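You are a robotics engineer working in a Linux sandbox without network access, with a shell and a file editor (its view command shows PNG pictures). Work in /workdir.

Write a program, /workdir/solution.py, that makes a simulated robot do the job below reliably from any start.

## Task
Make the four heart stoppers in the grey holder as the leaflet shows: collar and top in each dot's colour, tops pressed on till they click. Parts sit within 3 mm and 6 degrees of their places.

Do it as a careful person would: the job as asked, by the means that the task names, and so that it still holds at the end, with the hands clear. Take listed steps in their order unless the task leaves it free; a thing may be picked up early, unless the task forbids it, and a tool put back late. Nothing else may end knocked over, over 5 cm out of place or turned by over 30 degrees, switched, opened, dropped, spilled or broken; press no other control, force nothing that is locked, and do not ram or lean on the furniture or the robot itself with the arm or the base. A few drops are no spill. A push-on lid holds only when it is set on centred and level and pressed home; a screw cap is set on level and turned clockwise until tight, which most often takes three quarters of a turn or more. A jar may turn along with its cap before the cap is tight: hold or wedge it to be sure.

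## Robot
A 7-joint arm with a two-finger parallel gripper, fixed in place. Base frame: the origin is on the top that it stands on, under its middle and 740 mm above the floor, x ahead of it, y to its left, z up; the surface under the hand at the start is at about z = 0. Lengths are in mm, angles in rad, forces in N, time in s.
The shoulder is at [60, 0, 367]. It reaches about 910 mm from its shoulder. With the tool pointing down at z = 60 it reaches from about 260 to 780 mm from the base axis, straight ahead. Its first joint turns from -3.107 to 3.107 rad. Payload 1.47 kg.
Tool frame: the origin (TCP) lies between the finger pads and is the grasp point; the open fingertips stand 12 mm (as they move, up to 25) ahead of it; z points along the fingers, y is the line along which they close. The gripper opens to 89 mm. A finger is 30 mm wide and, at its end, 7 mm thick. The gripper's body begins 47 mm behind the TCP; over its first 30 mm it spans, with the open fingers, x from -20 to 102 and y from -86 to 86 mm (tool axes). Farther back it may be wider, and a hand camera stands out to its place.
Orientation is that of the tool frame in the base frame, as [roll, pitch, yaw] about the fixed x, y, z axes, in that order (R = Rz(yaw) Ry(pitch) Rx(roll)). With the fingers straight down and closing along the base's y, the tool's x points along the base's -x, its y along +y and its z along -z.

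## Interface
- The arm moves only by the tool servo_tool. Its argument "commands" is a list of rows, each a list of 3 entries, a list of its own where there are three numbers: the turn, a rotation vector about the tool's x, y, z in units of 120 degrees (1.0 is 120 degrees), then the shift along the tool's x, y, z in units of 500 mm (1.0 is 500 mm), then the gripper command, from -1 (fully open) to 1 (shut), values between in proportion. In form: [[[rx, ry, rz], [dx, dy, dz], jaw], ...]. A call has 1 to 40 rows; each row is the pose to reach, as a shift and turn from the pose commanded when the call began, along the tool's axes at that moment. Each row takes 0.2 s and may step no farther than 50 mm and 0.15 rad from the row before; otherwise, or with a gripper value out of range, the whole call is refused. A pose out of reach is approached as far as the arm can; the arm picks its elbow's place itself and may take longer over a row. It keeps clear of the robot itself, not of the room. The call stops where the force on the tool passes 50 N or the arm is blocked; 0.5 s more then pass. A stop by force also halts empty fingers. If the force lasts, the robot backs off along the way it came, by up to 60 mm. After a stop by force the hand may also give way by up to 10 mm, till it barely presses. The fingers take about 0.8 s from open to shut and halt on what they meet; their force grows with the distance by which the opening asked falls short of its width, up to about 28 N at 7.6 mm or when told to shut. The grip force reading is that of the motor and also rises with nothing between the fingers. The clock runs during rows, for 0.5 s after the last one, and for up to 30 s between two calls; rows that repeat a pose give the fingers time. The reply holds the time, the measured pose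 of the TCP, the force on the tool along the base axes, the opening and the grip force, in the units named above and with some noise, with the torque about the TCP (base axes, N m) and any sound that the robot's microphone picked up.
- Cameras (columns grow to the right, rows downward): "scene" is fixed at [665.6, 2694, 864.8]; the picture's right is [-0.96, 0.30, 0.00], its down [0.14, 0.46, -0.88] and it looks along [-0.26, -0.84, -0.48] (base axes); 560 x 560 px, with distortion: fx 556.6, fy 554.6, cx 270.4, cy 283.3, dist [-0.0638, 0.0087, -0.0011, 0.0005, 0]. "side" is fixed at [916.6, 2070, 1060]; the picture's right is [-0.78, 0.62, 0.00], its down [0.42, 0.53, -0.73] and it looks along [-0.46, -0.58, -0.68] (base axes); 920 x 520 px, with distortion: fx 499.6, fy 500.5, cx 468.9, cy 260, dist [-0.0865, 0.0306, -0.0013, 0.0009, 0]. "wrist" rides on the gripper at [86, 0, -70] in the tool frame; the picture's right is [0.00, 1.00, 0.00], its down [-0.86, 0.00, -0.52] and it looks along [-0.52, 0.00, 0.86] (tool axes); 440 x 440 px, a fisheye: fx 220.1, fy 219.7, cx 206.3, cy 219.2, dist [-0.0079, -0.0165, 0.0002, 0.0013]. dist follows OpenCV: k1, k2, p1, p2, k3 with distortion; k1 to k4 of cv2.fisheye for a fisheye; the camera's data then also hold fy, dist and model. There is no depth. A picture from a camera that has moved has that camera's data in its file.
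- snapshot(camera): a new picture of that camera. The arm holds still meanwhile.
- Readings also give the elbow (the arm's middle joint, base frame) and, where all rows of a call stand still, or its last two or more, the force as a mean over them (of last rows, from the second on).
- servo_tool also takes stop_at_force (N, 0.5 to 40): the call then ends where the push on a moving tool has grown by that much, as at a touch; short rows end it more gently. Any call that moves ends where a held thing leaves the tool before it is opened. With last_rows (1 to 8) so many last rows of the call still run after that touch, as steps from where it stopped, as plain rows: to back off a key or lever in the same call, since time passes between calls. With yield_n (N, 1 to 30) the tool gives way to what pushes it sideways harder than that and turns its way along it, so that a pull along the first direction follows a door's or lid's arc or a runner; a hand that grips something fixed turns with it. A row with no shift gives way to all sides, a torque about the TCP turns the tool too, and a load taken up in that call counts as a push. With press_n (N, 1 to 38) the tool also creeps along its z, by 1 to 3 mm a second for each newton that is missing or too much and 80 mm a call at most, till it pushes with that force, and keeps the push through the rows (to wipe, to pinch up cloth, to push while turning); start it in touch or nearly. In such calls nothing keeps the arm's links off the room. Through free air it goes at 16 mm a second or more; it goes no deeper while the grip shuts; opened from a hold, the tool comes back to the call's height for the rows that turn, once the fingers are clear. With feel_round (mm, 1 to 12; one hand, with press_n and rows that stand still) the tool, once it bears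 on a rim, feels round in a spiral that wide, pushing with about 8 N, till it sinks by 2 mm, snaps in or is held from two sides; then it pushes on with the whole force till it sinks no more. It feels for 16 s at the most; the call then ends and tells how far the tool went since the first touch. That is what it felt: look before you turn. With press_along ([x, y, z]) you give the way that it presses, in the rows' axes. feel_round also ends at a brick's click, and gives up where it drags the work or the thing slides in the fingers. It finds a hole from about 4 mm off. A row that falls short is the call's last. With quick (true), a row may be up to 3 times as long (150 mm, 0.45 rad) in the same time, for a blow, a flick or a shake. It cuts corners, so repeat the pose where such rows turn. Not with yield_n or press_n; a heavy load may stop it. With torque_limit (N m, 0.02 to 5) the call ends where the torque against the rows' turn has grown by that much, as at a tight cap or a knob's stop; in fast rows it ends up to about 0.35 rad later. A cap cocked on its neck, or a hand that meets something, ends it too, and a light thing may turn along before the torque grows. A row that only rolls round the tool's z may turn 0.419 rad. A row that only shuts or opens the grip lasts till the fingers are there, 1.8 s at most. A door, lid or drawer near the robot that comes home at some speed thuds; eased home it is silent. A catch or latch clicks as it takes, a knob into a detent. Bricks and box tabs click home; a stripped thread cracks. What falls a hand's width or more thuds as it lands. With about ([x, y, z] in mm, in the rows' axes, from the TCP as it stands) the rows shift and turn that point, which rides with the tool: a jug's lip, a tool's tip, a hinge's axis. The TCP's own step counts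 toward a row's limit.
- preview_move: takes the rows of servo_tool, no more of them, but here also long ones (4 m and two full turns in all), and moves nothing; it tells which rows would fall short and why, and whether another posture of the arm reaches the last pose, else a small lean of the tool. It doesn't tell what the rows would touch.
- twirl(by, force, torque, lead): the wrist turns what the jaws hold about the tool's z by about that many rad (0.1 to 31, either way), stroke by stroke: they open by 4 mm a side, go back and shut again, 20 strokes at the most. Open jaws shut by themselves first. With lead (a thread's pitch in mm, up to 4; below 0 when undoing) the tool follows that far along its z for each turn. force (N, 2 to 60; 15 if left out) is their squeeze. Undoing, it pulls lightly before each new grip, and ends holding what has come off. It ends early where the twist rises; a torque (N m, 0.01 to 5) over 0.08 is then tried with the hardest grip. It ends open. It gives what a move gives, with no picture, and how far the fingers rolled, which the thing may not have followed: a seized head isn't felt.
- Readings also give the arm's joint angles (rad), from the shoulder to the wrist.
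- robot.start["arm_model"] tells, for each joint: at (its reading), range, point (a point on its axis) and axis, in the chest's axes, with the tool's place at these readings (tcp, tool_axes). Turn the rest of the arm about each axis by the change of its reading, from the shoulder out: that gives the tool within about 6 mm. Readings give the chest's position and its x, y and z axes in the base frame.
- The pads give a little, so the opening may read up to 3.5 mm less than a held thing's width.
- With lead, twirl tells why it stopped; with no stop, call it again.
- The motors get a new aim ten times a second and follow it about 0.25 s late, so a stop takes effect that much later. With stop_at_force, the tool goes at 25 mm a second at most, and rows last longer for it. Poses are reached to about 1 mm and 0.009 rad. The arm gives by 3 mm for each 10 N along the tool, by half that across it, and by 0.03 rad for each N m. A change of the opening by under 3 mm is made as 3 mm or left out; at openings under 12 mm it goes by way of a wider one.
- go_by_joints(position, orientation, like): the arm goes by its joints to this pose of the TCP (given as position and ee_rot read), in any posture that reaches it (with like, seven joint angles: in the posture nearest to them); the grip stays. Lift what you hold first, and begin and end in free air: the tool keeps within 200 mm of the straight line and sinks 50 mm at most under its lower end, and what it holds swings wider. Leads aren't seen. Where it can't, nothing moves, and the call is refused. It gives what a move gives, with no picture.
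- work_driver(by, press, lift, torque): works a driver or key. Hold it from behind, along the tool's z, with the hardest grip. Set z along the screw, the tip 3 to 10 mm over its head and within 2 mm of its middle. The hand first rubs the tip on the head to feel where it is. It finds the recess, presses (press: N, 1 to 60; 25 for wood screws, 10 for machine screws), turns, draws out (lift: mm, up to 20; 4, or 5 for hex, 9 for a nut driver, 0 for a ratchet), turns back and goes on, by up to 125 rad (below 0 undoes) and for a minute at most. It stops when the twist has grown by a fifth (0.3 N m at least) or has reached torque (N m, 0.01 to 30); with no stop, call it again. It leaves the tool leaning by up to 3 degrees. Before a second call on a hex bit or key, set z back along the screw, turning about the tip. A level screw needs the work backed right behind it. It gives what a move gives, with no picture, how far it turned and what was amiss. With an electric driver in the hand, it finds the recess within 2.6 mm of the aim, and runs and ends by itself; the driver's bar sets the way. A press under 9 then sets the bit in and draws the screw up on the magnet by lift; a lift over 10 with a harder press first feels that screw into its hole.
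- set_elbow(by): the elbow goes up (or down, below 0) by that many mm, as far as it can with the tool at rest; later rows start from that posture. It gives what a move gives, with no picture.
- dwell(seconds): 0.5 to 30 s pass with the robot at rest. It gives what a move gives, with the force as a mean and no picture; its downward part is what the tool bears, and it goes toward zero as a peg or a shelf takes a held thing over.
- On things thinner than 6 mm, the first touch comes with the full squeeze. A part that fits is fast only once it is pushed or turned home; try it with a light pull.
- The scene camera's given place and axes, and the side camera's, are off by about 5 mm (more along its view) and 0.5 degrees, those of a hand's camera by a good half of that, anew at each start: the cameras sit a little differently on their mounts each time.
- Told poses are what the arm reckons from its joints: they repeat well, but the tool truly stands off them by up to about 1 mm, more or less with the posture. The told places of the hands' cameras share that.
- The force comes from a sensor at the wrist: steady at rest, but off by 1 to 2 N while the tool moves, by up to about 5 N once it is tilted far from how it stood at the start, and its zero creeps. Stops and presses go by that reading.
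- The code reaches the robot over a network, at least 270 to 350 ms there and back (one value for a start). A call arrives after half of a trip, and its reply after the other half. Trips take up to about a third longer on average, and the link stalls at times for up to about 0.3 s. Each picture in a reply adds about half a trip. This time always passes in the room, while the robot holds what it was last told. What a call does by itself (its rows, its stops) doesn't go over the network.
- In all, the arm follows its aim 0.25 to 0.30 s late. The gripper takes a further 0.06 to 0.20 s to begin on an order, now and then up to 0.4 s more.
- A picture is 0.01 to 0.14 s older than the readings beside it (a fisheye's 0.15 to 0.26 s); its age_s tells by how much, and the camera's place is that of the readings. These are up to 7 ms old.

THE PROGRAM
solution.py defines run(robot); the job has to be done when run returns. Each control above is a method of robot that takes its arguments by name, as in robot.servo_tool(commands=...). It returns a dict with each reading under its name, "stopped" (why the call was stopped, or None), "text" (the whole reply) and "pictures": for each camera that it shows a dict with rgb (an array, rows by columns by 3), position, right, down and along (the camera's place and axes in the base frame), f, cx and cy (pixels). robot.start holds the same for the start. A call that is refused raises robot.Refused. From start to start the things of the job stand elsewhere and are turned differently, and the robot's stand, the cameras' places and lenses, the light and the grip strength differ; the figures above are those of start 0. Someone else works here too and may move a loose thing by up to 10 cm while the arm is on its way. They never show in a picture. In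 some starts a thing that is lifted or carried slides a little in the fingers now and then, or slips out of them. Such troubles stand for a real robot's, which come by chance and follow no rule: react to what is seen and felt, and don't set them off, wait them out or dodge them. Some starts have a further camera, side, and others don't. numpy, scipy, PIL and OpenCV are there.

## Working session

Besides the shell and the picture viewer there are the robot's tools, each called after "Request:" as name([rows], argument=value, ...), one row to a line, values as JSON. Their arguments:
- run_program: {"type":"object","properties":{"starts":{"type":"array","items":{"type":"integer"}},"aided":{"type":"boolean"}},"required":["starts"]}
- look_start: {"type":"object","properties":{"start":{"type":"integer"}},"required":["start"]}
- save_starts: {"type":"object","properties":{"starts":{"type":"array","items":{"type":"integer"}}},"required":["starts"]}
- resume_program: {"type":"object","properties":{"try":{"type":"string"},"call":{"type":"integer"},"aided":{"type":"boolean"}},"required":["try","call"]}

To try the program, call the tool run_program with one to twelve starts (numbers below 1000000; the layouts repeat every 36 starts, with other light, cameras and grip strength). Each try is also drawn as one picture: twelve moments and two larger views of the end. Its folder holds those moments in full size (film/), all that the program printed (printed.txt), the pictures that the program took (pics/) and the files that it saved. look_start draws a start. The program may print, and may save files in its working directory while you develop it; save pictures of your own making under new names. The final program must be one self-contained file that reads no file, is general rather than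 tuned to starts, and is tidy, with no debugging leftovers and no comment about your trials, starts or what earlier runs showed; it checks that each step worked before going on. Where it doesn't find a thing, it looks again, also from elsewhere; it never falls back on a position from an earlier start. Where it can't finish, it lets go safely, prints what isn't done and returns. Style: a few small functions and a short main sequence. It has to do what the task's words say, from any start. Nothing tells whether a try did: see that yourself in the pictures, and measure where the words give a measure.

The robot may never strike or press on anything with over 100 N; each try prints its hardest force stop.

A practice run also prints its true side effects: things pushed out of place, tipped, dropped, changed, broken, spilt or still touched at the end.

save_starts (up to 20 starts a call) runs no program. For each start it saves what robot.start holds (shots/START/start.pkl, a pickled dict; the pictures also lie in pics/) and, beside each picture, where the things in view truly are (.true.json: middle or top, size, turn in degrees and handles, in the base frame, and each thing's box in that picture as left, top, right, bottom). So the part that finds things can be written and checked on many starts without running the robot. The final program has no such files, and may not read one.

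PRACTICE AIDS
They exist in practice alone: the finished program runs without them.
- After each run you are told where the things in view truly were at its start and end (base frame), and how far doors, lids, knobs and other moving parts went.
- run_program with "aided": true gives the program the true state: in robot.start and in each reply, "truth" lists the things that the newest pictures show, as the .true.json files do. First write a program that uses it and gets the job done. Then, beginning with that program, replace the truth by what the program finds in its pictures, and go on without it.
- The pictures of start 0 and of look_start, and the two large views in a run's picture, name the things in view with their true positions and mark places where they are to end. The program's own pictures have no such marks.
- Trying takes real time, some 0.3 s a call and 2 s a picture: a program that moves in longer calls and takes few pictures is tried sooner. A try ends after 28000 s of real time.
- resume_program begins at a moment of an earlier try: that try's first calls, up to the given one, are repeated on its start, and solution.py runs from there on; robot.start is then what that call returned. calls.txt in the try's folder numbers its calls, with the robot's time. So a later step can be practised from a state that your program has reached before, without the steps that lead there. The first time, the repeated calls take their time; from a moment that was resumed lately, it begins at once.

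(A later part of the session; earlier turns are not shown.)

```bash
cd /workdir; cat src/p6*.py src/p7*.py
```

```text
# ---------------------------------------------------------------- moving

RAISED = np.array([0, -0.37, 0, 2.4, 0, 1.2, 0])


def effort(way):
    return norm(np.diff(way, axis=0) * [3, 4, 3, 3, 1.5, 2, 0.5], axis=1).sum()


class Arm:
    """The robot's controls in terms of poses. It keeps track of the pose last commanded and of the part in the hand."""

    def __init__(self, robot):
        self.robot, self.model, self.mount = robot, Kinematics(robot.start), np.eye(4)
        self.opening, self.load, self.grip, self.failures = 89, None, None, []
        self.note(robot.start, None)

    def note(self, reply, aim):
        self.pose = shift(reply["position"])
        self.pose[:3, :3] = Rotation.from_euler("xyz", reply["ee_rot"]).as_matrix()
        self.joints, self.gap = np.array(reply["joint angles"]), reply["finger_gap"]
        self.stopped, self.clicked = bool(reply["stopped"]), "heard: snap" in reply["text"]
        self.aim = self.pose if self.stopped or aim is None else aim
        if self.load:
            self.load.pose = self.pose @ inv(self.grip.hold)
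            if self.gap < 10:
                lost, self.load = self.load, None
                raise Setback(f"the {lost} left the fingers")

    def servo(self, poses, **options):
        steps = inv(self.aim) @ np.array(poses)
        turns = Rotation.from_matrix(steps[:, :3, :3]).as_rotvec(degrees=True) / 120
        rows = [[rotation, offset, 1 - self.opening / 44.5] for rotation, offset in zip(turns.tolist(), (where(steps) / 500).tolist())]
        self.note(self.robot.servo_tool(commands=rows, **options), poses[-1])

    def move(self, *goals, step=20, touch=None):
        """Goes straight from goal to goal, so many mm a row; with touch, till it pushes with so many N."""
        poses = []
        for start, goal in zip((self.aim, *goals), goals):
            rest = inv(start) @ goal
            rotation = Rotation.from_matrix(rest[:3, :3]).as_rotvec(degrees=True)
            shares = np.linspace(0, 1, int(max(norm(where(rest)) / step, norm(rotation) / 5)) + 2)[1:, None]
            poses += list(start @ shift(shares * where(rest)) @ turn(shares * rotation))
        for some in np.array_split(np.array(poses + poses[-1:]), len(poses) // 40 + 1):
            self.servo(some, **({"stop_at_force": touch} if touch else {}))
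            if self.stopped:
                break

    def jaws(self, opening):
        self.opening = float(np.clip(opening, 0, 89))
        self.servo([self.aim] * 3)

    def balls(self):
        """Balls round the hand and what it holds, in the tool frame."""
        held = [replace(self.load, pose=inv(self.grip.hold)).balls] if self.load else []
        return np.vstack([HAND, finger_balls(self.gap), *held])

    def gaps(self, joints, things):
        """How far the arm and its load keep in each posture from the things, and from anything low on the table."""
        balls = np.concatenate([moved_balls(self.model.forward(joints)[0], self.balls()), self.model.balls(joints)], 1)
        return np.minimum(clearance(balls, things), (balls[..., 2] - balls[..., 3]).min(1) - 60)

    def passes(self, start, end, things):
        """Whether the way between two postures is clear; next to its ends it may be as tight as they are."""
        length = abs(end - start).max()
        gone = np.linspace(0, length, int(length / 0.05) + 2)
        gaps = self.gaps(np.linspace(start, end, len(gone)), things)
        return (gaps + 3 > np.minimum(np.minimum(gaps[0] + 30 * gone, gaps[-1] + 30 * gone[::-1]), 20)).all()

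    def detours(self, ways, things):
        """More ways out of a tight place: some of those known, each led on by rising, drawing in or swinging aside."""
        ways = sorted(ways, key=lambda way: norm((way[-1] - RAISED)[1:6]))
        ways = [ways[int(len(ways) * share ** 3)] for share in DICE.random(60)]
        ends = np.array([way[-1] for way in ways])
        steps = np.where([1, 0, 0, 0, 0, 0, 1], 0, RAISED - ends) * DICE.choice([0, 1, 1.5], ends.shape)
        steps += DICE.normal(size=ends.shape) * [0.5, 0, 0, 0.2, 0.1, 0.2, 0.1]
        vias = np.clip(ends + steps * DICE.random((60, 1)), np.minimum(ends, self.model.low), np.maximum(ends, self.model.high))
        roomy = (self.gaps(vias, things) > 20) & (vias[:, 1] > -0.45)
        return [[*way, via] for way, via, good in zip(ways, vias, roomy) if good and self.passes(way[-1], via, things)]

    def route(self, joints, things):
        """The corners of a short and clear way to a posture."""
        outs, ins = [[self.joints]], [[joints]]
        for _ in range(8):
            pairs = list(itertools.product(outs, ins))
            ways = [np.array(out + back[::-1]) for out, back in pairs]
            halfway = self.gaps(np.array([(out[-1] + back[-1]) / 2 for out, back in pairs]), things)
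            for index in sorted(np.flatnonzero(halfway > 17 * (len(ways) > 1)), key=lambda index: effort(ways[index]))[:200]:
                if self.passes(pairs[index][0][-1], pairs[index][1][-1], things):
                    return ways[index]
            outs, ins = outs[-30:] + self.detours(outs, things), ins[-30:] + self.detours(ins, things)
        self.failures.append(joints)
        raise Setback("there is no clear way for the arm")

    def travel(self, goal, joints, things):
        """Goes by the joints to a pose in a posture, past the things."""
        corners = self.route(joints, [thing for thing in things if thing is not self.load])
        legs = [np.linspace(a, b, int(abs(b - a)[:6].max() / 0.9) + 2)[1:] for a, b in zip(corners, corners[1:]) if (a != b).any()]
        postures = np.vstack(legs)
        for pose, posture in zip([*self.model.forward(postures)[0][:-1], goal], postures):
            angles = Rotation.from_matrix(pose[:3, :3]).as_euler("xyz")
            try:
                reply = self.robot.go_by_joints(position=where(pose).tolist(), orientation=angles.tolist(), like=posture.tolist())
            except self.robot.Refused as refusal:
                self.failures.append(joints)
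                raise Setback(f"a move was refused ({refusal})") from None
            self.note(reply, pose)
            if self.stopped:
                raise Setback("the arm was stopped on its way")

    def look(self):
        picture = self.robot.snapshot(camera="wrist")["pictures"]["wrist"]
        return View(picture, self.pose, self.gap, self.mount)


# ---------------------------------------------------------------- keeping track of the table

SURE = {"holder": 0.3, "leaflet": 0.23, "block": 0.5, "board": 0.4, "stopper": 0.42, "collar": 0.58, "top": 0.5}
FINDERS = {"holder": find_holder, "leaflet": find_leaflet, "block": find_wood, "board": find_wood,
           "collar": find_collars, "top": find_tops, "stopper": find_stoppers}
LOOKOUTS = np.array([turn(Z, way) @ turn(Y, tilt) @ turn(Z, spin) @ DOWN @ shift(-height / np.cos(np.radians(tilt)) * Z)
                     for way, tilt, height, spin in grid(range(0, 360, 45), (0, 20, 40), (140, 200), range(0, 360, 60))])


def ring(radius, height, bearings, side):
    """Tool poses on a ring round the shoulder, the camera looking along it."""
    return shift(SHOULDER) @ turn(Z, np.array(bearings)) @ shift([radius, 0, height]) @ turn(Z, 90 * side) @ DOWN


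class Scene:
    """Where the things are, and the pictures taken since the last of them was moved."""

    def __init__(self, arm):
        self.arm, self.views, self.things = arm, [], [Thing("stand", None, np.eye(4))]
        self.holder, self.colours, self.spots, self.missed, self.pressed, self.stale = None, None, None, [], set(), True

    def loose(self, kind):
        return [thing for thing in self.things if thing.kind == kind and thing.slot is None]

    def seated(self, kind):
        return {thing.slot: thing for thing in self.things if thing.kind == kind and thing.slot is not None}

    def others(self, part):
        return [thing for thing in self.things if thing is not part]

    def look(self):
        self.views.append(self.arm.look())
        return self.views[-1]

    def rate_lookouts(self, poses):
        costs, joints = postures(self.arm, poses, poses, self.things)
        return np.where(clearance(moved_balls(poses, self.arm.balls()), self.things) > 20, costs, np.inf), joints

    def tour(self, poses):
        """Looks from each of the poses that can be reached."""
        for pose in poses:
            costs, joints = self.rate_lookouts(pose[None])
            if np.isfinite(costs[0]):
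                self.arm.travel(pose, joints[0], self.things)
                self.look()

    def inspect(self, point, count):
        """Looks at a point from nearby, from as many new sides."""
        poses = shift(point) @ LOOKOUTS
        eyes = where(poses @ shift(CAMERA)) - point
        for _ in range(count):
            costs = self.rate_lookouts(poses)[0] + norm(eyes, axis=1) / 40
            for view in self.views:
                costs += 5 * np.exp(-(norm(point + eyes - where(view.pose), axis=1) / 110) ** 2)
            self.tour(poses[[costs.argmin()]])

    def search(self, kind, colour=None, count=1, looks=0):
        """Up to so many things of a kind that the pictures show for sure, with a few closer looks at doubtful ones."""
        allowed = (norm(TABLE - SHOULDER, axis=2) < 920) & (norm(TABLE - self.holder.middle, axis=2) < 580 if self.holder else True)
        for left in range(looks, -1, -1):
            found = []
            for thing in FINDERS[kind](Thing(kind, colour, None), self.views, self.things, allowed):
                if len(found) < count and all(norm(thing.middle - other.middle) > 30 for other in found):
                    found.append(thing)
            doubtful = [thing for thing in found if thing.sureness < SURE[kind] + 0.05]
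            if not (left and doubtful):
                break
            for thing in doubtful:
                self.inspect(thing.middle, 2)
        return [thing for thing in found if thing.sureness > SURE[kind]]

    def set_holder(self, holder):
        """Takes a new pose of the holder, and moves the parts in it along."""
        for part in self.things:
            if part.slot is not None:
                part.pose = holder.pose @ inv(self.holder.pose) @ part.pose
        self.things, self.holder = self.others(self.holder) + [holder], holder

    def overview(self):
        """Looks round from high up, one way and if need be the other, till the holder and the leaflet are known."""
        here = bearing(where(self.arm.pose) - SHOULDER)
        side, self.views = -np.sign(here) or 1, []
        for way in (side, -side):
            poses = ring(360, 330, [here, *way * np.arange(-112.5, 113, 25)], way)
            self.tour([pose for pose in poses if not self.holder or way != side or norm(where(pose) - self.holder.middle) < 600])
            here, leaflets = bearing(where(self.arm.pose) - SHOULDER), self.loose("leaflet")
            self.things = [thing for thing in self.things if thing.kind == "stand" or thing.slot is not None]
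            holders = self.search("holder")
            for holder in holders:
                self.set_holder(holder)
            self.things += self.search("leaflet") or leaflets
            if holders and self.loose("leaflet"):
                return
        raise Setback("the holder and the leaflet are not both in sight")

    def check_seats(self):
        """Looks at the holder from four sides, and notes which parts sit in it."""
        sides = turn(Z, bearing(self.holder.middle - SHOULDER) + np.array([45, 135, 225, 315]))
        self.tour(shift(self.holder.middle + 150 * Z) @ sides @ DOWN @ shift(-30 * X))
        if not self.colours:
            calibrate(self.views, self.holder)
            self.colours = dot_colours(telling(self.views, self.holder, 4), self.holder)
        self.set_holder(self.refit(self.holder, telling(self.views, self.holder, 4), 2))
        for slot, colour in enumerate(self.colours):
            stack = [part for part in self.things if part.slot == slot]
            if stack and not self.sits(stack[-1], 0.6):
                self.things.remove(stack.pop())
                self.pressed.discard(slot)
            for kind in list(SEAT_HEIGHT)[len(stack):][:1]:
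                part = Thing(kind, None if kind == "stopper" else colour, self.holder.pose @ seat(kind, slot), slot)
                self.things += [part] * self.sits(part, 1)

    def sits(self, part, strictness):
        """Whether the pictures show a part at its seat."""
        found = fit(part, telling(self.views, part, 4), self.others(part), (1.5, 1.5, 2, 0, 0, 4 * (part.kind == "top")))
        return bool(found.sureness > strictness * SURE[part.kind] and norm(found.middle - part.middle) < 6)

    def survey(self, wanted):
        """Finds everything anew; it looks harder for the kind that is wanted next."""
        self.arm.jaws(0)
        self.overview()
        self.check_seats()
        self.tour(ring(600, 250, bearing(self.holder.middle - SHOULDER) + np.arange(-60, 61, 20), 1))
        for kind in ("block", "board"):
            self.things += self.search(kind)
        for kind, colour in itertools.product(("collar", "top"), COLOURS):
            if self.colours.index(colour) not in self.seated(kind):
                self.things += self.search(kind, colour, looks=2 * (kind == wanted))
        if len(self.seated("stopper")) < 4:
            self.things += self.search("stopper", count=4 - len(self.seated("stopper")), looks=3)
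        self.map_table()
        self.missed, self.stale = [], False

    def map_table(self):
        """Notes coloured clutter that is none of the known things, and the spots where the table is seen to be bare."""
        apart = np.all([norm((TABLE - thing.middle)[..., :2], axis=2) > 110 for thing in self.things], 0)
        coloured = overhead(self.views, self.things, "any", 25)
        bare = cv2.erode(blur(overhead(self.views, self.things, "table", 0), 1.5), np.ones((21, 21))) > 0.6
        self.things += [Thing("clutter", None, shift(place)) for place in blobs(coloured, 30, apart & (blur(coloured, 2) > 0.3), 8)]
        self.spots = TABLE[::8, ::8][(bare & (abs(norm(TABLE - SHOULDER, axis=2) - 455) < 165))[::8, ::8]]

    def free_spots(self, part):
        """A few places on the bare table, near the holder and the part, with room round them and far from what was missed."""
        balls = np.column_stack([self.spots + 5 * Z, np.zeros(len(self.spots))])[:, None]
        room = np.minimum(clearance(balls, self.others(part), 100), clearance(balls, self.missed, 200) - 100)
        costs, chosen = norm(self.spots - self.holder.middle, axis=1) + norm(self.spots - part.middle, axis=1) / 3 - 8 * room, []
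        for index in np.argsort(costs):
            if room[index] > 50 and len(chosen) < 8 and all(norm(self.spots[index] - other) > 60 for other in chosen):
                chosen.append(self.spots[index])
        return chosen

    def refit(self, thing, views, shifts):
        """The thing as the views show it near where it is thought to be."""
        turns = {"holder": 1.5, "top": 8, "stopper": 0 if thing.upright else 8}.get(thing.kind, 0)
        return fit(thing, views, self.others(thing), (shifts, shifts, 0, 0, 0, turns))

    def miss(self, thing):
        self.missed.append(thing)
        return Setback(f"the {thing} is no longer where it was")

    def confirm(self, thing, shifts):
        """The thing as the newest picture shows it; it has to be there."""
        found = self.refit(thing, self.views[-1:], shifts)
        if found.sureness < 0.7 * SURE[thing.kind]:
            raise self.miss(thing)
        return found

    def check_around(self, point):
        """Makes sure that nothing that the newest picture shows near a point has been moved."""
        for thing in self.others(self.arm.load):
            if thing.kind in SURE and thing.slot is None and thing not in self.missed and norm(thing.middle - point) < 220:
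                found = self.refit(thing, self.views[-1:], 3)
                if found.shown > 100 and found.sureness < 0.4 * SURE[thing.kind]:
                    raise self.miss(thing)
```

```bash
cd /workdir; cat src/p8*.py dev.py
```

```text
# ---------------------------------------------------------------- the steps of the job

ENGAGED = {"stopper": 34, "collar": 18, "top": 8}
PECKS = [radius * turn(Z, angle)[:3, 0] for radius, step in ((0, 360), (1.7, 60), (3.3, 30)) for angle in range(0, 360, step)]


def lying_rests(scene, part, spots):
    """Poses in which a lying part can be laid down again, and how hard it then is to grip it for standing it up."""
    height, tilt = (10, 93 * np.sign(part.pose[2, 1])) if part.kind == "top" else (14, 77)
    roll = 0 if part.kind == "top" else 90 - bearing(part.pose[2, :2])
    rest = shift(height * Z) @ turn(X, tilt) @ turn(Z, roll) @ shift(-MIDDLE[part.kind] * Z)
    poses = (shift(spots)[:, None] @ SPINS[::3] @ rest).reshape(-1, 4, 4)
    holds, widths, costs, _ = grips(part)
    handy = (2 * abs(holds[:, 2, 2] + 0.5) - holds[:, 2, 0] + costs).argmin()
    return poses, np.minimum(rate(scene.arm, poses @ holds[handy], widths[handy] + 18, scene.others(part), way_back)[0], 8)


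def goals_for(scene, part, slots):
    """Where a part may go next: poses, their costs, and the slot of each or None for a rest on the table."""
    spins, rises = FLIPS if part.kind == "top" else SPINS, (2, 12) if part.kind == "stopper" else (0,)
    goals = [(shift(rise * Z) @ scene.holder.pose @ seat(part.kind, slot) @ spin, rise / 8, slot)
             for slot in slots for spin in spins for rise in rises if part.upright or part.kind != "top"]
    spots, detour = scene.free_spots(part), 7 if goals else 0
    if part.upright or part.kind != "stopper":
        goals += [(shift(spot) @ spin, detour, None) for spot in spots for spin in SPINS[::2]]
    if spots and not part.upright and part.kind != "collar":
        goals += [(pose, cost + 6 + detour, None) for pose, cost in zip(*lying_rests(scene, part, spots))]
    if not goals:
        raise Setback(f"there is no room for the {part}")
    poses, costs, slots = zip(*goals)
    return np.array(poses), np.array(costs), slots


def study(scene, top):
    """Looks closely at a top that doesn't stand, to be sure how it lies."""
    scene.inspect(top.middle, 2)
    found = find_tops(top, scene.views, scene.others(top), norm((TABLE - top.middle)[..., :2], axis=2) < 40)
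    if not found or found[0].sureness < SURE["top"]:
        raise scene.miss(top)
    top.pose = fit(found[0], telling(scene.views, top, 5), scene.others(top), (3, 3, 3, 6, 6, 6)).pose


def sight(scene, part):
    """Finds a part again in a new picture, and checks what stands round it."""
    scene.look()
    part.pose = scene.confirm(part, 5).pose
    scene.check_around(part.middle)


def pick(scene, part, grip):
    arm = scene.arm
    arm.jaws(grip.opening)
    arm.travel(way_back(part.pose @ grip.hold, HOVER), grip.joints, scene.things)
    sight(scene, part)
    arm.move(way_back(part.pose @ grip.hold, 50), touch=5)
    if not arm.stopped:
        sight(scene, part)
        arm.move(way_back(part.pose @ grip.hold, 15), part.pose @ grip.hold, step=3, touch=5)
    goal = part.pose @ grip.hold
    if norm(where(arm.pose) - where(goal)) < 3:
        arm.jaws(0)
        if abs(arm.gap - grip.width) < 4:
            part.pose = shift(arm.pose[:3, 1] * (arm.pose[:3, 1] @ (where(arm.pose) - where(goal)))) @ part.pose
            arm.load, arm.grip, scene.views = part, replace(grip, hold=inv(part.pose) @ arm.pose), []
        else:
            arm.jaws(grip.opening)
    arm.move(*[way_back(goal, rise) for rise in (15, HOVER) if way_back(goal, rise)[2, 3] > arm.pose[2, 3]], step=10)
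    if not arm.load:
        arm.failures.append(grip.joints)
        raise Setback(f"the {part} could not be gripped")


def see_load(scene):
    """Finds out from a new picture how the part sits in the fingers."""
    arm, part = scene.arm, scene.arm.load
    found = fit(part, [scene.look()], [], (4, 0, 0, 0, 8, 8 * (part.kind == "top" and arm.grip.width > 40)), arm.pose)
    part.pose, part.sureness, arm.grip.hold = found.pose, found.sureness, inv(found.pose) @ arm.pose


def release(scene):
    """Opens the fingers and rises from the part."""
    arm = scene.arm
    arm.load, scene.views = None, []
    arm.jaws(arm.gap + 12)
    arm.move(straight_up(arm.aim, 20), straight_up(arm.aim, HOVER), step=10)


def height_over(arm, goal):
    return arm.load.pose[2, 3] - goal[2, 3]


def set_down(scene, goal):
    """Lowers the part to a rest on the table and leaves it there."""
    arm, part = scene.arm, scene.arm.load
    see_load(scene)
    scene.check_around(where(goal))
    arm.move(straight_up(goal @ arm.grip.hold, 14), touch=5)
    arm.move(straight_up(goal @ arm.grip.hold, -8), step=1, touch=3)
    if height_over(arm, goal) > 10:
        arm.move(straight_up(goal @ arm.grip.hold, HOVER))
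        scene.things.append(Thing("clutter", None, shift(where(goal))))
        raise Setback(f"something is in the way of the {part}")
    release(scene)
    part.pose = shift((where(part.pose) - where(goal)) * [1, 1, 0]) @ goal
    sight(scene, part)


def thread(scene, goal):
    """Lowers the part into its hole or over its stud, trying round the place where it lands on the rim."""
    arm, depth = scene.arm, ENGAGED[scene.arm.load.kind]
    for offset in PECKS:
        tool = shift(offset) @ goal @ arm.grip.hold
        arm.move(straight_up(tool, depth + 8), step=8, touch=4)
        arm.move(straight_up(tool, -2 * (arm.load.kind != "stopper")), step=1.2, touch=4)
        if height_over(arm, goal) < 0.6 * depth:
            return
        arm.move(straight_up(arm.aim, 6))
    arm.move(straight_up(arm.aim, 60))
    raise Setback(f"the {arm.load} does not go on")


def put_in(scene, goal, slot):
    """Puts the part in the hand at its seat; a top is pressed on as hard as the fingers can hold it."""
    arm, part = scene.arm, scene.arm.load
    place = inv(scene.holder.pose) @ goal
    for rise in (HOVER, ENGAGED[part.kind] + 36):
        if rise < HOVER:
            arm.move(straight_up(goal @ arm.grip.hold, rise), touch=5)
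        see_load(scene)
        scene.set_holder(scene.confirm(scene.holder, 3))
        goal = scene.holder.pose @ place
    if part.kind != "stopper":
        stopper = scene.refit(scene.seated("stopper")[slot], scene.views[-1:], 1.5)
        goal = shift((where(stopper.pose) - where(goal)) * [1, 1, 0]) @ goal
    thread(scene, goal)
    if part.kind == "top":
        landed = arm.aim
        arm.move(straight_up(landed, -height_over(arm, goal) - 9), step=1, touch=24)
        scene.pressed |= {slot} if arm.clicked else set()
        arm.move(straight_up(landed, 1 - height_over(arm, goal) + arm.pose[2, 3] - landed[2, 3]))
    release(scene)
    part.pose, part.slot = scene.holder.pose @ seat(part.kind, slot), slot
    scene.look()
    if not scene.sits(part, 0.6):
        part.slot = None
        raise Setback(f"the {part} does not sit at its place")


def press(scene, top):
    """Presses a top that sits on its stud from above, with the fingers shut, till it clicks or is all the way down."""
    arm = scene.arm
    poses = shift((49 + fingertip(0)) * Z) @ top.pose @ FLIPS @ DOWN
    costs, joints = rate(arm, poses, 0, scene.loose("leaflet"), straight_up)
    home = poses[costs.argmin()]
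    arm.jaws(0)
    arm.travel(straight_up(home, HOVER), joints[costs.argmin()], scene.things)
    scene.look()
    scene.confirm(scene.holder, 3)
    arm.move(straight_up(home, 10), touch=5)
    arm.move(straight_up(home, -16), step=1, touch=32)
    done = arm.clicked or arm.stopped and arm.pose[2, 3] < home[2, 3] + 1
    arm.move(straight_up(home, HOVER))
    if not done:
        raise Setback(f"the {top} does not click")
    scene.pressed.add(top.slot)


def carry(scene, slots):
    """Takes the part in the hand to one of the slots, or else to a rest on the table."""
    arm, part = scene.arm, scene.arm.load
    see_load(scene)
    part.pose = arm.grip.taken
    goals, costs, slots = goals_for(scene, part, slots)
    cost, best, joints = choose_goal(arm, arm.grip.hold, arm.grip.width, goals, costs, scene.others(part))
    if not np.isfinite(cost):
        raise Setback(f"the {part} can be put nowhere as it is held")
    arm.travel(straight_up(goals[best] @ arm.grip.hold, HOVER), joints, scene.things)
    if slots[best] is None:
        set_down(scene, goals[best])
    else:
        put_in(scene, goals[best], slots[best])


def slots_for(scene, part):
    if part.kind == "stopper":
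        return [slot for slot in range(4) if slot not in scene.seated("stopper")]
    return [scene.colours.index(part.colour)] * (part.kind == "collar" or len(scene.seated("collar")) == 4)


def advance(scene, parts):
    """Takes the highest of the parts that can be gripped one move further."""
    for part in sorted(parts, key=lambda part: -part.middle[2]):
        if part.kind == "top" and not part.upright:
            study(scene, part)
        grip = choose_grip(scene.arm, part, *goals_for(scene, part, slots_for(scene, part))[:2], scene.things)
        if grip:
            pick(scene, part, grip)
            return carry(scene, slots_for(scene, part))
    raise Setback("none of the parts needed next can be found and gripped")


def next_kind(scene):
    """The kind of part whose turn it is in the leaflet's order, or None when all are in."""
    return next((kind for kind in SEAT_HEIGHT if len(scene.seated(kind)) < 4), None)


def work(scene):
    """Does the next thing that is to be done; says whether the job is finished."""
    if scene.arm.load:
        carry(scene, [])
    if scene.stale:
        scene.survey(next_kind(scene))
    kind, lying = next_kind(scene), [top for top in scene.loose("top") if not top.upright]
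    unpressed = [top for slot, top in scene.seated("top").items() if slot not in scene.pressed]
    if unpressed:
        press(scene, unpressed[0])
    elif kind:
        advance(scene, lying if lying and kind != "stopper" else scene.loose(kind))
    else:
        scene.check_seats()
        scene.stale = bool(next_kind(scene))
        return len(scene.pressed) == 4
    return False


def leave(scene):
    """Puts down what is in the hand, and draws the arm up and back."""
    arm = scene.arm
    try:
        if arm.load:
            carry(scene, [])
        joints = np.where([1, 0, 0, 0, 0, 0, 1], arm.joints, RAISED)
        arm.travel(arm.model.forward(joints[None])[0][0], joints, scene.things)
    except Setback as setback:
        print("While leaving:", setback)
    if arm.load:
        arm.move(straight_up(arm.aim, -arm.aim[2, 3]), step=3, touch=3)
        release(scene)


def run(robot):
    scene, setbacks = Scene(Arm(robot)), 0
    for _ in range(60):
        try:
            if setbacks > 12 or work(scene):
                break
        except Setback as setback:
            print("Setback:", setback)
            setbacks, scene.stale = setbacks + 1, True
    leave(scene)
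    undone = [f"{kind} at hole {slot + 1}" for kind in SEAT_HEIGHT for slot in range(4)
              if slot not in (scene.pressed if kind == "top" else scene.seated(kind))]
    print("Not done: " + ", ".join(undone) if undone else "All four heart stoppers are made.")


# ================================================================ DEV ONLY
import pickle, time, traceback, resource
np.set_printoptions(precision=1, suppress=True, linewidth=200)
_L = open("log.txt", "w"); _S = {"n": 0, "truth": [], "meta": [], "clock": 0, "last": {}}
_KIND = {'steel stopper': 'stopper', 'stopper holder': 'holder', 'drilled block': 'block', 'peg board': 'board'}
def _say(*a): print(f"[{_S['clock']:.0f}s p{_S['n']}]", *a, file=_L, flush=True)
def _centre(t): return where(t.pose @ shift({"stopper": 36, "collar": 6, "top": 24.5, "holder": 20, "block": 19, "board": 14}.get(t.kind, 0) * Z))
def _name(t): return {"top": f"{t.colour} heart top", "collar": f"{t.colour} collar"}.get(t.kind) or {v: k for k, v in _KIND.items()}.get(t.kind)
def _err(t):
    c = [o for o in _S["truth"] if o["name"] == _name(t)]
    s = f"{t} {_centre(t)} lean {lean(t.pose):.0f} sure {t.sureness:.2f}/{t.shown:.0f}"
    if not c: return s
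    o = min(c, key=lambda o: norm(np.array(o["centre"]) - _centre(t)))
    return s + f" ERR {_centre(t) - o['centre']} tilt {o['tilt']} dyaw {(bearing(t.pose[:3, 0]) - o['yaw'] + 90) % 180 - 90:.0f}"
class _Proxy:
    def __init__(s, r): s.r = r; s.start = r.start; s.Refused = r.Refused
    def __getattr__(s, name):
        def call(**k):
            t0 = time.time()
            try: rep = getattr(s.r, name)(**k)
            except s.Refused as e: _say("REFUSED", name, e, k if name != "servo_tool" else ""); raise
            _S["wait"] = _S.get("wait", 0) + time.time() - t0
            if name == "snapshot":
                _S["n"] += 1; _S["truth"] = rep.get("truth") or []
                for o in _S["truth"]:
                    if "steel" not in o["name"] and "panel" not in o["name"]:
                        p = _S["last"].get(o["name"])
                        if p and norm(np.subtract(p, o["centre"])) > 2.5 and not (_S.get("held") and _name(_S["held"]) == o["name"]): _say("   TRUTH moved", o["name"], p, "->", o["centre"], o["tilt"]); _S.update({"leaflet": "MOVED"} if "leaflet" in o["name"] else {})
                        _S["last"][o["name"]] = o["centre"]
            else:
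                _S["clock"] = rep["clock"]; _S["calls"] = _S.get("calls", 0) + 1
                _S.setdefault("path", []).append((_S["calls"] + _S["n"], name, rep["clock"], rep["position"], rep["joint angles"], rep["force"], rep["finger_gap"]))
                heard = [l for l in rep["text"].split("\n") if "heard" in l]
                if rep["stopped"] or heard: _say("   ", name, "call", _S["calls"] + _S["n"], rep["position"], "F", rep["force"], "gap", rep["finger_gap"], (rep["stopped"] or "")[:70 if "as was asked" not in (rep["stopped"] or "") else 20], heard)
            return rep
        return call
def _wrap(owner, name, after=None, before=None):
    g = globals(); f = g[name] if owner is None else getattr(owner, name)
    def w(*a, **k):
        if before: before(*a, **k)
        r = f(*a, **k)
        if after: after(r, *a, **k)
        return r
    g.__setitem__(name, w) if owner is None else setattr(owner, name, w)
def _keep(r, scene):
    a = scene.arm
    _S["meta"].append(dict(n=_S["n"], tool=a.pose, gap=a.gap, mount=a.mount.copy(), joints=a.joints, truth=_S["truth"], load=scene.things.index(a.load) if a.load else None,
                           things=[(t.kind, t.colour, t.pose, t.slot) for t in scene.things]))
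_wrap(Scene, "look", _keep)
_wrap(Scene, "survey", lambda r, s, w: _say("survey done: spots", len(s.spots), "clutter", [t.middle[:2].astype(int).tolist() for t in s.loose("clutter")], "mount", where(s.arm.mount), s.colours), lambda s, w: _say("SURVEY", w))
_wrap(Scene, "sits", lambda r, s, p, k: _say("  sits", p, p.slot, r, _S["fit"]))
def _fitted(r, g, *a): _S["fit"] = _err(r) + f" by {r.middle - g.middle}" if g.slot is not None else None
_wrap(None, "fit", _fitted)
_wrap(Scene, "search", lambda r, s, kind, colour=None, **k: _say("  find", kind, colour, [f"{_centre(t)} l{lean(t.pose):.0f} {t.sureness:.2f}" for t in r]))
_wrap(Scene, "refit", lambda r, s, t, *a: _say("  refit", _err(r), "by", r.middle - t.middle) if not (a[1:] == (3,) and r.sureness > 0.7 * SURE[t.kind] and (t.kind != "holder" or not s.arm.load)) and r.shown > 0 else None)
_wrap(None, "study", lambda r, s, t: _say("  study", _err(t)))
def _pick(s, p, g): _S["held"] = p; _say("PICK", p, p.middle, f"cost {g.cost:.1f} width {g.width}/{g.opening} tilt {lean(p.pose @ g.hold @ DOWN):.0f}", g.joints)
_wrap(None, "pick", lambda r, s, p, g: _say("  gap", s.arm.gap), _pick)
def _pre(s): _S["hold"] = inv(s.arm.grip.hold) @ shift(MIDDLE[s.arm.load.kind] * Z)
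def _post(r, s):
    h = inv(s.arm.grip.hold) @ shift(MIDDLE[s.arm.load.kind] * Z); e = _err(s.arm.load)
    _say("  load", e, "by", where(h) - where(_S["hold"]), Rotation.from_matrix(h[:3, :3] @ _S["hold"][:3, :3].T).as_rotvec(degrees=True))
_wrap(None, "see_load", _post, _pre)
_wrap(None, "set_down", None, lambda s, g: _say("SET DOWN", where(g), f"lean {lean(g):.0f} tool tilt {lean(g @ s.arm.grip.hold @ DOWN):.0f}"))
_wrap(None, "put_in", None, lambda s, g, k: _say("PUT IN", k, where(g), f"tool tilt {lean(g @ s.arm.grip.hold @ DOWN):.0f}"))
_wrap(None, "thread", lambda r, s, g: _say("  threaded", f"{height_over(s.arm, g):.1f}", (where(s.arm.load.pose) - where(g))[:2]))
_wrap(None, "press", None, lambda s, t: _say("PRESS", t))
_init = Setback.__init__
Setback.__init__ = lambda s, m: (_say("SETBACK", m), _init(s, m))[1]
_run = run
def run(robot):
    t0 = time.time()
    try: _run(_Proxy(robot))
    except Exception: traceback.print_exc(); traceback.print_exc(file=_L)
    print(f"real {time.time() - t0:.0f} wait {_S.get('wait', 0):.0f} cpu {time.process_time():.0f} pics {_S['n']} clock {_S['clock']} MB {resource.getrusage(0).ru_maxrss // 1024} leaflet {_S.get('leaflet', 'still')}")
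    _L.flush(); pickle.dump(_S["meta"], open("meta.pkl", "wb")); pickle.dump(_S["path"], open("path.pkl", "wb"))
```

```bash
cd /workdir; cat src/p4*.py src/p5*.py
```

```text
# ---------------------------------------------------------------- pictures

def ramp(value, low, high):
    return np.clip((value - low) / (high - low), 0, 1).astype(np.float32)


def blur(picture, sigma):
    return cv2.GaussianBlur(picture, (0, 0), sigma)


def slopes(picture):
    return [cv2.Sobel(picture, cv2.CV_32F, *order, scale=1 / 8) for order in ((1, 0), (0, 1))]


def sample(picture, pixels):
    """A picture's values at any number of pixels, 0 outside it."""
    padded = np.resize(pixels.astype(np.float32), (len(pixels) // 1000 + 1, 1000, 2))
    return cv2.remap(picture, padded, None, cv2.INTER_LINEAR).reshape((-1,) + picture.shape[2:])[:len(pixels)]


def looks(logs):
    """How much each pixel has each look, 0 to 1, by its colour against that of the table."""
    red, green, blue = blur(logs, 0.6).transpose(2, 0, 1)
    u, v, light = red - green, green - blue, logs.mean(2)
    plain = (abs(u - 0.07) < 0.13) & (abs(v - 0.2) < 0.2) & (light > 3.8)
    u, v, light = u - np.median(u[plain]), v - np.median(v[plain]), light - np.median(light[plain])

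    def wedge(first, last):
        first, last = np.radians([first, last])
        return np.minimum(v * np.cos(first) - u * np.sin(first), u * np.sin(last) - v * np.cos(last))

    maps = {"red": ramp(wedge(-42, 55), 0.06, 0.25), "yellow": ramp(wedge(66, 150), 0.05, 0.2),
            "teal": ramp(wedge(130, 230), 0.1, 0.4), "purple": ramp(wedge(-98, -32), 0.04, 0.22),
            "wood": ramp(wedge(35, 74), 0.02, 0.06) * ramp(u, 0.5, 0.35), "grey": ramp(v + 0.3 * u, 0.15, -0.15),
            "dark": ramp(light, -0.6, -1.6) * ramp(np.hypot(u, v), 0.6, 0.3)}
    maps["neck"], maps["any"] = maps["wood"], np.maximum.reduce([maps[colour] for colour in COLOURS])
    maps["table"] = ramp(abs(u - 0.3 * v), 0.07, 0.04) * ramp(light, -1.2, -0.9)
    return maps


def edges(logs):
    """The strength of the edge at each pixel, as a vector at twice its angle so that both of its senses agree."""
    across, down = slopes(blur(logs, 0.6))
    double = np.stack([(across ** 2 - down ** 2).mean(2), (2 * across * down).mean(2)], 2)
    strength = norm(double, axis=2, keepdims=True) ** 0.5 + 1e-6
    return double / strength / (strength + 0.05)


class View:
    """A picture of the hand camera, where it was taken from, and which of its pixels show the room."""

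    def __init__(self, picture, tool, gap, mount):
        self.told, self.tool, self.gap, self.mount = shift(picture["position"]), tool, gap, mount
        self.told[:3, :3] = Rotation.from_matrix(np.transpose([picture[k] for k in ("right", "down", "along")])).as_matrix()
        self.focal, self.centre = np.array([picture["f"], picture["fy"]]), np.array([picture["cx"], picture["cy"]])
        self.warp = np.poly1d([*picture["dist"][::-1], 1])
        logs = np.log(picture["rgb"].astype(np.float32) + 6)
        self.maps, self.edges = looks(logs), edges(logs)
        self.maps["busy"] = norm(self.edges, axis=2)
        self.open = self.beside_hand(logs.shape[:2])

    @property
    def pose(self):
        return self.told @ self.mount

    def project(self, points):
        """Pixels of points that are given in the camera's frame."""
        off = np.hypot(points[..., 0], points[..., 1]) + 1e-6
        angle = np.arctan2(off, points[..., 2])
        return points[..., :2] * (angle * self.warp(angle ** 2) / off)[..., None] * self.focal + self.centre

    def pixels(self, points):
        return self.project(moved(inv(self.pose), points))

    def scale(self, point):
        """About how many pixels a mm takes up at a point."""
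        return self.focal[0] / norm(point - where(self.pose))

    def beside_hand(self, size):
        mask = cv2.circle(np.zeros(size, np.uint8), self.centre.astype(int), int(1.08 * self.focal[0]), 1, -1)
        mask[int(self.pixels(where(self.tool @ shift(-32 * Z))[None])[0, 1]):] = 0
        for finger in np.split(finger_balls(self.gap), 2):
            pixels = self.pixels(moved(self.tool, finger[:, :3])).astype(np.int32)
            cv2.fillConvexPoly(mask, cv2.convexHull(pixels[finger[:, 3] == 0]), 0)
            for pixel in pixels[finger[:, 3] > 0]:
                cv2.circle(mask, pixel, int(self.focal[0] / 6), 0, -1)
        return cv2.erode(mask, np.ones((7, 7), np.uint8))

    def outline(self, solid, poses, creases=False):
        """The strokes of a solid that show at poses in the camera's frame: pose and stroke numbers, ends, senses."""
        eyes = inv(poses)[:, :, 3]
        first, second = eyes @ solid.sides[:, 0].T > 0, eyes @ solid.sides[:, 1].T > 0
        which, stroke = np.nonzero((first != second) | (first & solid.sharp & creases))
        ends = moved(poses, solid.strokes.reshape(-1, 3)).reshape(len(poses), -1, 2, 3)[which, stroke]
        return which, stroke, self.project(ends), first[which, stroke] * 1.0 - second[which, stroke]

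    def unhidden(self, things, target=None):
        """The pixels that are free of the hand and of the things, or of those that may stand before a target point."""
        mask = np.ones_like(self.open)
        for thing in things:
            local = inv(self.pose) @ thing.pose
            for solid in SHAPES[thing.kind]:
                if solid.look is None:
                    continue
                if target is not None:
                    spot, eye = moved(inv(thing.pose), np.array([target, where(self.pose)])) @ WAYS.T - solid.reach
                    if ((spot > 0) & (eye > 0)).any():
                        continue
                ends = self.outline(solid, local[None])[2]
                hub = self.project(moved(local, solid.points).mean(0))
                for stroke in ends[norm(ends - self.centre, axis=2).max(1) < 3 * self.focal[0]]:
                    cv2.fillConvexPoly(mask, np.vstack([stroke, hub]).round().astype(np.int32), 0)
        return (cv2.erode(mask, np.ones((3, 3), np.uint8)) * self.open).astype(np.float32)


# ---------------------------------------------------------------- fitting shapes to pictures

def exposed(solid, others, eye):
    """Which strokes of a solid the other solids of the same thing leave in sight of an eye."""
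    middles = solid.strokes.mean(1)
    rays = (eye - middles) / norm(eye - middles, axis=1, keepdims=True)
    free = np.ones(len(middles), bool)
    for other in others:
        height, rate = middles @ other.planes[:, :3].T + other.planes[:, 3], rays @ other.planes[:, :3].T + 1e-9
        enter, leave = np.where(rate < 0, -height / rate, -1).max(1), np.where(rate > 0, -height / rate, 1e9).min(1)
        free &= leave - np.maximum(enter, 0) < 1.5
    return free


class Witness:
    """What one view says of poses of a thing: how many pixels of its outline it bears out, and how many it shows."""

    def __init__(self, view, thing, things, reach):
        self.view, self.solids, self.scale = view, [solid for solid in SHAPES[thing.kind] if solid.look], view.scale(thing.middle)
        pixels = view.pixels(moved(thing.pose, np.vstack([solid.points for solid in self.solids])))
        pixels = pixels.clip(0, view.open.shape[::-1]), 8 + reach * self.scale
        self.corner, far = (pixels[0].min(0) - pixels[1]).clip(0).astype(int), (pixels[0].max(0) + pixels[1]).astype(int)
        window = np.s_[self.corner[1]:far[1], self.corner[0]:far[0]]
        self.mask = view.unhidden(things, None if thing.kind == "holder" else thing.middle)[window]
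        shades = {name: shade[window] for name, shade in view.maps.items()}
        shades["own"] = shades.get(thing.colour)
        if thing.kind == "top":
            marbled = np.maximum(shades["own"], shades["any"] * ramp(blur(shades["own"], 6 * self.scale), 0.02, 0.15))
            shades["own"] = cv2.morphologyEx(marbled, cv2.MORPH_CLOSE, np.ones((3, 3)))
        self.sharp = {look: np.dstack([*slopes(shades.get(look, 0 * self.mask)), view.edges[window] * EDGES.get(look, 0.4)]) * self.mask[..., None]
                      for look in {solid.look for solid in self.solids}}

    def focus(self, pose, slack):
        """Gets ready for poses near this one that are off by about the slack."""
        sigma, eye = max(0.6, slack * self.scale), where(inv(pose) @ self.view.pose)
        gains = np.repeat([2.5 * np.hypot(sigma, 1), max(1, sigma) ** 0.5], 2).astype(np.float32)
        self.fields = {look: blur(field, sigma) * gains for look, field in self.sharp.items()}
        self.free = [exposed(solid, [other for other in self.solids if other is not solid], eye) for solid in self.solids]

    def __call__(self, poses):
        borne, seen = np.zeros((2, len(poses)))
        for solid, free in zip(self.solids, self.free):
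            which, stroke, ends, sense = self.view.outline(solid, poses, solid.look in EDGES)
            middles, (x, y) = (ends[:, 0] + ends[:, 1]) / 2 - self.corner, (ends[:, 1] - ends[:, 0]).T * free[stroke]
            length, field = np.hypot(x, y) + 1e-6, sample(self.fields[solid.look], middles).T
            gain = sense * (y * field[0] - x * field[1]) + ((y * y - x * x) * field[2] - 2 * x * y * field[3]) / length
            borne += np.bincount(which, gain, len(poses))
            seen += np.bincount(which, length * sample(self.mask, middles), len(poses))
        return np.array([borne, seen])


EDGES = {"steel": 2, "neck": 2, "own": 0.8}
DICE = np.random.default_rng(0)


def evolve(merit, crowd, spread, rounds, size=70, kept=10):
    """Breeds a crowd of parameter vectors toward high merit; gives the best few, the very best first."""
    for step in range(rounds):
        best = crowd[np.argsort(-merit(crowd))[:kept]]
        a, b, c = best[DICE.integers(len(best), size=(3, size))]
        crowd = np.vstack([best, a + (b - c) * DICE.choice([0, 0.6], (size, 1)) + DICE.normal(size=a.shape) * spread * 0.7 ** step])
    return best


def varied(thing, changes, axes):
    """The thing's pose changed about its middle, along and about the axes: shifts x, y, z, leans x, y, and a turn z."""
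    pivot = shift(thing.middle - where(axes)) @ axes
    return pivot @ shift(changes[:, :3]) @ turn(Z, changes[:, 5]) @ turn(changes[:, 3:] * [1, 1, 0]) @ inv(pivot) @ thing.pose


def telling(views, thing, count):
    """The views that show the place of a thing best."""
    near = thing.middle + grid(*[(-1, 0, 1)] * 3) * (SHAPES[thing.kind][0].high[0] + 5)
    worth = np.array([sample(view.open, view.pixels(near)).mean() * view.scale(thing.middle) for view in views])
    return [views[index] for index in np.argsort(-worth)[:count] if worth[index] > 0]


def fit(guess, views, things, span, axes=np.eye(4)):
    """The thing where the views bear it out best, within about a span of changes from a guess, and how sure that is."""
    span, size = np.array(span, float), norm(SHAPES[guess.kind][0].high - SHAPES[guess.kind][0].low)
    witnesses = [Witness(view, guess, things, 2 * span[:3].max() + size / 4) for view in views]

    def support(changes):
        poses = varied(guess, changes, axes)
        return sum((witness(inv(witness.view.pose) @ poses) for witness in witnesses), np.zeros((2, len(poses))))

    crowd, slack = np.vstack([np.zeros(6), DICE.uniform(-span, span, (150, 6))]), min(span[:3].max() / 4, size / 16)
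    spread = np.minimum(span / 2, np.repeat([slack, np.degrees(4 * slack / size)], 3))
    for scale in (1, 0.4, 0.15):
        for witness in witnesses:
            witness.focus(varied(guess, crowd[:1], axes)[0], slack * scale)
        crowd = evolve(lambda changes: support(changes)[0], crowd, spread * scale, 2 + np.count_nonzero(span))
    borne, seen = support(crowd[:1])[:, 0]
    return replace(guess, pose=varied(guess, crowd[:1], axes)[0], sureness=borne / (seen + 50), shown=seen)


TABLE = grid(range(-300, 1000, 4), range(-800, 900, 4), [0]).reshape(325, 425, 3)


def overhead(views, things, look, height):
    """A map of the table with the mean of a look over the views, for points at a height that no known thing hides."""
    total, points = np.zeros((TABLE[..., 0].size, 2)), TABLE.reshape(-1, 3) + height * Z
    for view in views:
        mask, far = view.unhidden(things), norm(points - where(view.pose), axis=1)
        near = far < 800
        total[near] += sample(np.dstack([view.maps[look] * mask, mask]), view.pixels(points[near])) * (400 / far[near, None]) ** 2
    return (total[:, 0] / (total[:, 1] + 0.15)).reshape(TABLE.shape[:2]).astype(np.float32)


def blobs(picture, radius, allowed, count):
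    """The places of the strongest blobs of about a radius in a map of the table."""
    strength = blur(picture, radius / 6) - blur(picture, radius / 2.5)
    peaks = (strength == ndimage.maximum_filter(strength, int(radius / 2) + 1)) & (strength > 0.01) & allowed
    return TABLE[peaks][np.argsort(-strength[peaks])[:count]]


# ---------------------------------------------------------------- finding things

def votes(marks, allowed, count):
    """The poses on the table that gather most from marks: each a map, and the places on the thing where it counts."""
    best, angles = np.full(TABLE.shape[:2], -np.inf), np.zeros(TABLE.shape[:2])
    for angle in range(0, 360, 3):
        cells = [(picture, cell) for picture, places in marks for cell in (moved(turn(Z, angle), places) / 4).round().astype(int)]
        tally = sum(np.roll(picture, -cell[:2], (0, 1)) for picture, cell in cells)
        best, angles = np.maximum(best, tally), np.where(tally > best, angle, angles)
    peaks = (best == ndimage.maximum_filter(best, 25)) & allowed
    return (shift(TABLE[peaks]) @ turn(Z, angles[peaks]))[np.argsort(-best[peaks])[:count]]


def ranked(sought, guesses, views, things, count=4):
    """Things fitted from guesses (a pose and a span) to so many views each, the surest first."""
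    guesses = [(replace(sought, pose=pose), span) for pose, span in guesses]
    found = [fit(guess, telling(views, guess, count), things, span) for guess, span in guesses]
    return sorted(found, key=lambda thing: -thing.sureness)


def rim_marks(picture, kind):
    """Marks for a look that lies just inside the rim of a thing's top and not just outside."""
    size = SHAPES[kind][0].high
    rim = np.array([way for way in grid(*[np.linspace(-1, 1, 5)] * 2, [0]) if abs(way).max() == 1])
    return [(picture, rim * (size - 8)), (-picture, rim * (size + 12))]


def find_holder(sought, views, things, allowed):
    """The holder, by its grey top with a row of dark holes and one of coloured dots; the parts in it go along."""
    loose, found = [thing for thing in things if thing.slot is None], []
    grey, dark, coloured = (overhead(views, loose, look, 40) for look in ("grey", "dark", "any"))
    marks = [(np.clip(blur(picture, 1) - blur(picture, 4), 0, 0.3), places) for picture, places in ((dark, HOLES), (coloured, DOTS))]
    for pose in votes(marks + rim_marks(grey / 8, "holder"), allowed, 2):
        for pose in pose @ FLIPS:
            riders = [replace(part, pose=pose @ seat(part.kind, part.slot)) for part in things if part not in loose]
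            found += ranked(sought, [(pose, (6, 6, 0, 0, 0, 3))], views, loose + riders)
    return sorted(found, key=lambda thing: -thing.sureness)


def find_leaflet(sought, views, things, allowed):
    """The leaflet, by the straight step from table to paper along its foot and the print behind that."""
    grey, table, coloured = (overhead(views, things, look, 0) for look in ("grey", "table", "any"))
    paper = blur((grey - np.median(grey[table > 0.7])) * ramp(table, 0.4, 0.7), 1.5)
    printed, line = np.minimum(blur(coloured, 8), 0.05), np.arange(-200, 201, 25)
    marks = [(paper, grid(line, [12], [0])), (-paper, grid(line, [-12], [0])), (printed, grid(line, [90], [0]))]
    rough = ranked(sought, [(pose, (70, 70, 0, 0, 0, 5)) for pose in votes(marks, allowed, 5)], views, things, 8)
    return ranked(sought, [(leaflet.pose, (15, 15, 0, 0, 0, 2)) for leaflet in rough[:2]], views, things, 8)


def find_wood(sought, views, things, allowed):
    """The drilled block or the peg board."""
    wood = overhead(views, things, "wood", SHAPES[sought.kind][0].high[2])
    poses = votes(rim_marks(wood, sought.kind), allowed, 2)
    return ranked(sought, [(pose @ turn(Z, angle), (8, 8, 0, 0, 0, 6)) for pose in poses for angle in (0, 90)], views, things)


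def find_tops(sought, views, things, allowed):
    """Tops that lie flat, lean or stand where there is a patch of their colour."""
    guesses, lying = [], turn(X, 93) @ shift(-31 * Z)
    for place in blobs(overhead(views, [thing for thing in things if thing.kind not in ("board", "collar")], sought.colour, 24), 24, allowed, 4):
        guesses += [(shift(place + 19 * Z) @ turn(Z, angle) @ lying, (9, 9, 10, 20, 20, 22)) for angle in range(0, 360, 45)]
        guesses += [(shift(place + 8 * Z) @ turn(Z, angle), (12, 12, 10, 0, 0, 30)) for angle in (0, 60, 120)]
    return ranked(sought, guesses, views, things)


def find_collars(sought, views, things, allowed):
    places = blobs(overhead(views, things, sought.colour, 8), 15, allowed, 3)
    return ranked(sought, [(shift(place), (8, 8, 0, 0, 0, 0)) for place in places], views, things)


def find_stoppers(sought, views, things, allowed):
    """Stoppers that stand or lie where there are edges and black rings that no known thing accounts for."""
    guesses = [(shift(place), (12, 12, 0, 0, 0, 0)) for place in blobs(overhead(views, things, "busy", 36), 20, allowed, 30)]
    guesses += [(shift(place + 12 * Z) @ turn(Z, angle) @ turn(X, 77) @ shift(-30 * Z), (14, 14, 0, 0, 0, 45))
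                for place in blobs(overhead(views, things, "busy", 14), 24, allowed, 14) for angle in range(0, 360, 90)]
    return ranked(sought, guesses, views, things, 5)


def dot_pixel(view, holder, place):
    """Where a view shows the middle of the coloured dot near a place on the holder; NaN unless it shows it whole."""
    disc = grid(*[np.arange(-14, 14.1, 0.5)] * 2, [0])
    disc = disc[norm(disc, axis=1) < 14]
    for _ in range(4):
        pixels = view.pixels(moved(holder.pose, place + disc))
        weights = sample(view.maps["any"], pixels) + 1e-6
        place = place + weights @ disc / weights.sum()
    whole = sample(view.open, pixels).min() > 0 and 0.15 < weights.mean() < 0.55 and norm(pixels - view.centre, axis=1).max() < 200
    return view.pixels(moved(holder.pose, place[None]))[0] if whole else np.full(2, np.nan)


def calibrate(views, holder):
    """Corrects the camera's mount, and the holder's pose with it, from views of the dots from all sides."""
    def corrected(changes):
        return shift(changes[:3]) @ turn(changes[3:6]), holder.pose @ shift([*changes[6:8], 0]) @ turn(Z, changes[8])

    def misses(changes):
        mount, pose = corrected(changes)
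        shown = [view.project(moved(inv(view.pose @ mount) @ pose, DOTS)) for view in views]
        return np.hstack([np.nan_to_num(shown - seen).ravel(), changes[:6] * np.repeat([0.04, 0.4], 3)])

    views = [view for view in views if norm(where(view.pose) - holder.middle) < 470]
    seen = np.array([[dot_pixel(view, holder, dot) for dot in DOTS] for view in views])
    result = least_squares(misses, np.zeros(9), loss="soft_l1", f_scale=0.2)
    mount, holder.pose = corrected(result.x)
    views[0].mount[:] = views[0].mount @ mount


def dot_colours(views, holder):
    """The colour of the dot at each hole."""
    amounts = {colour: sum(sample(view.maps[colour] * view.open, view.pixels(moved(holder.pose, DOTS))) for view in views) for colour in COLOURS}
    return max(itertools.permutations(COLOURS), key=lambda order: sum(amounts[colour][slot] for slot, colour in enumerate(order)))
```

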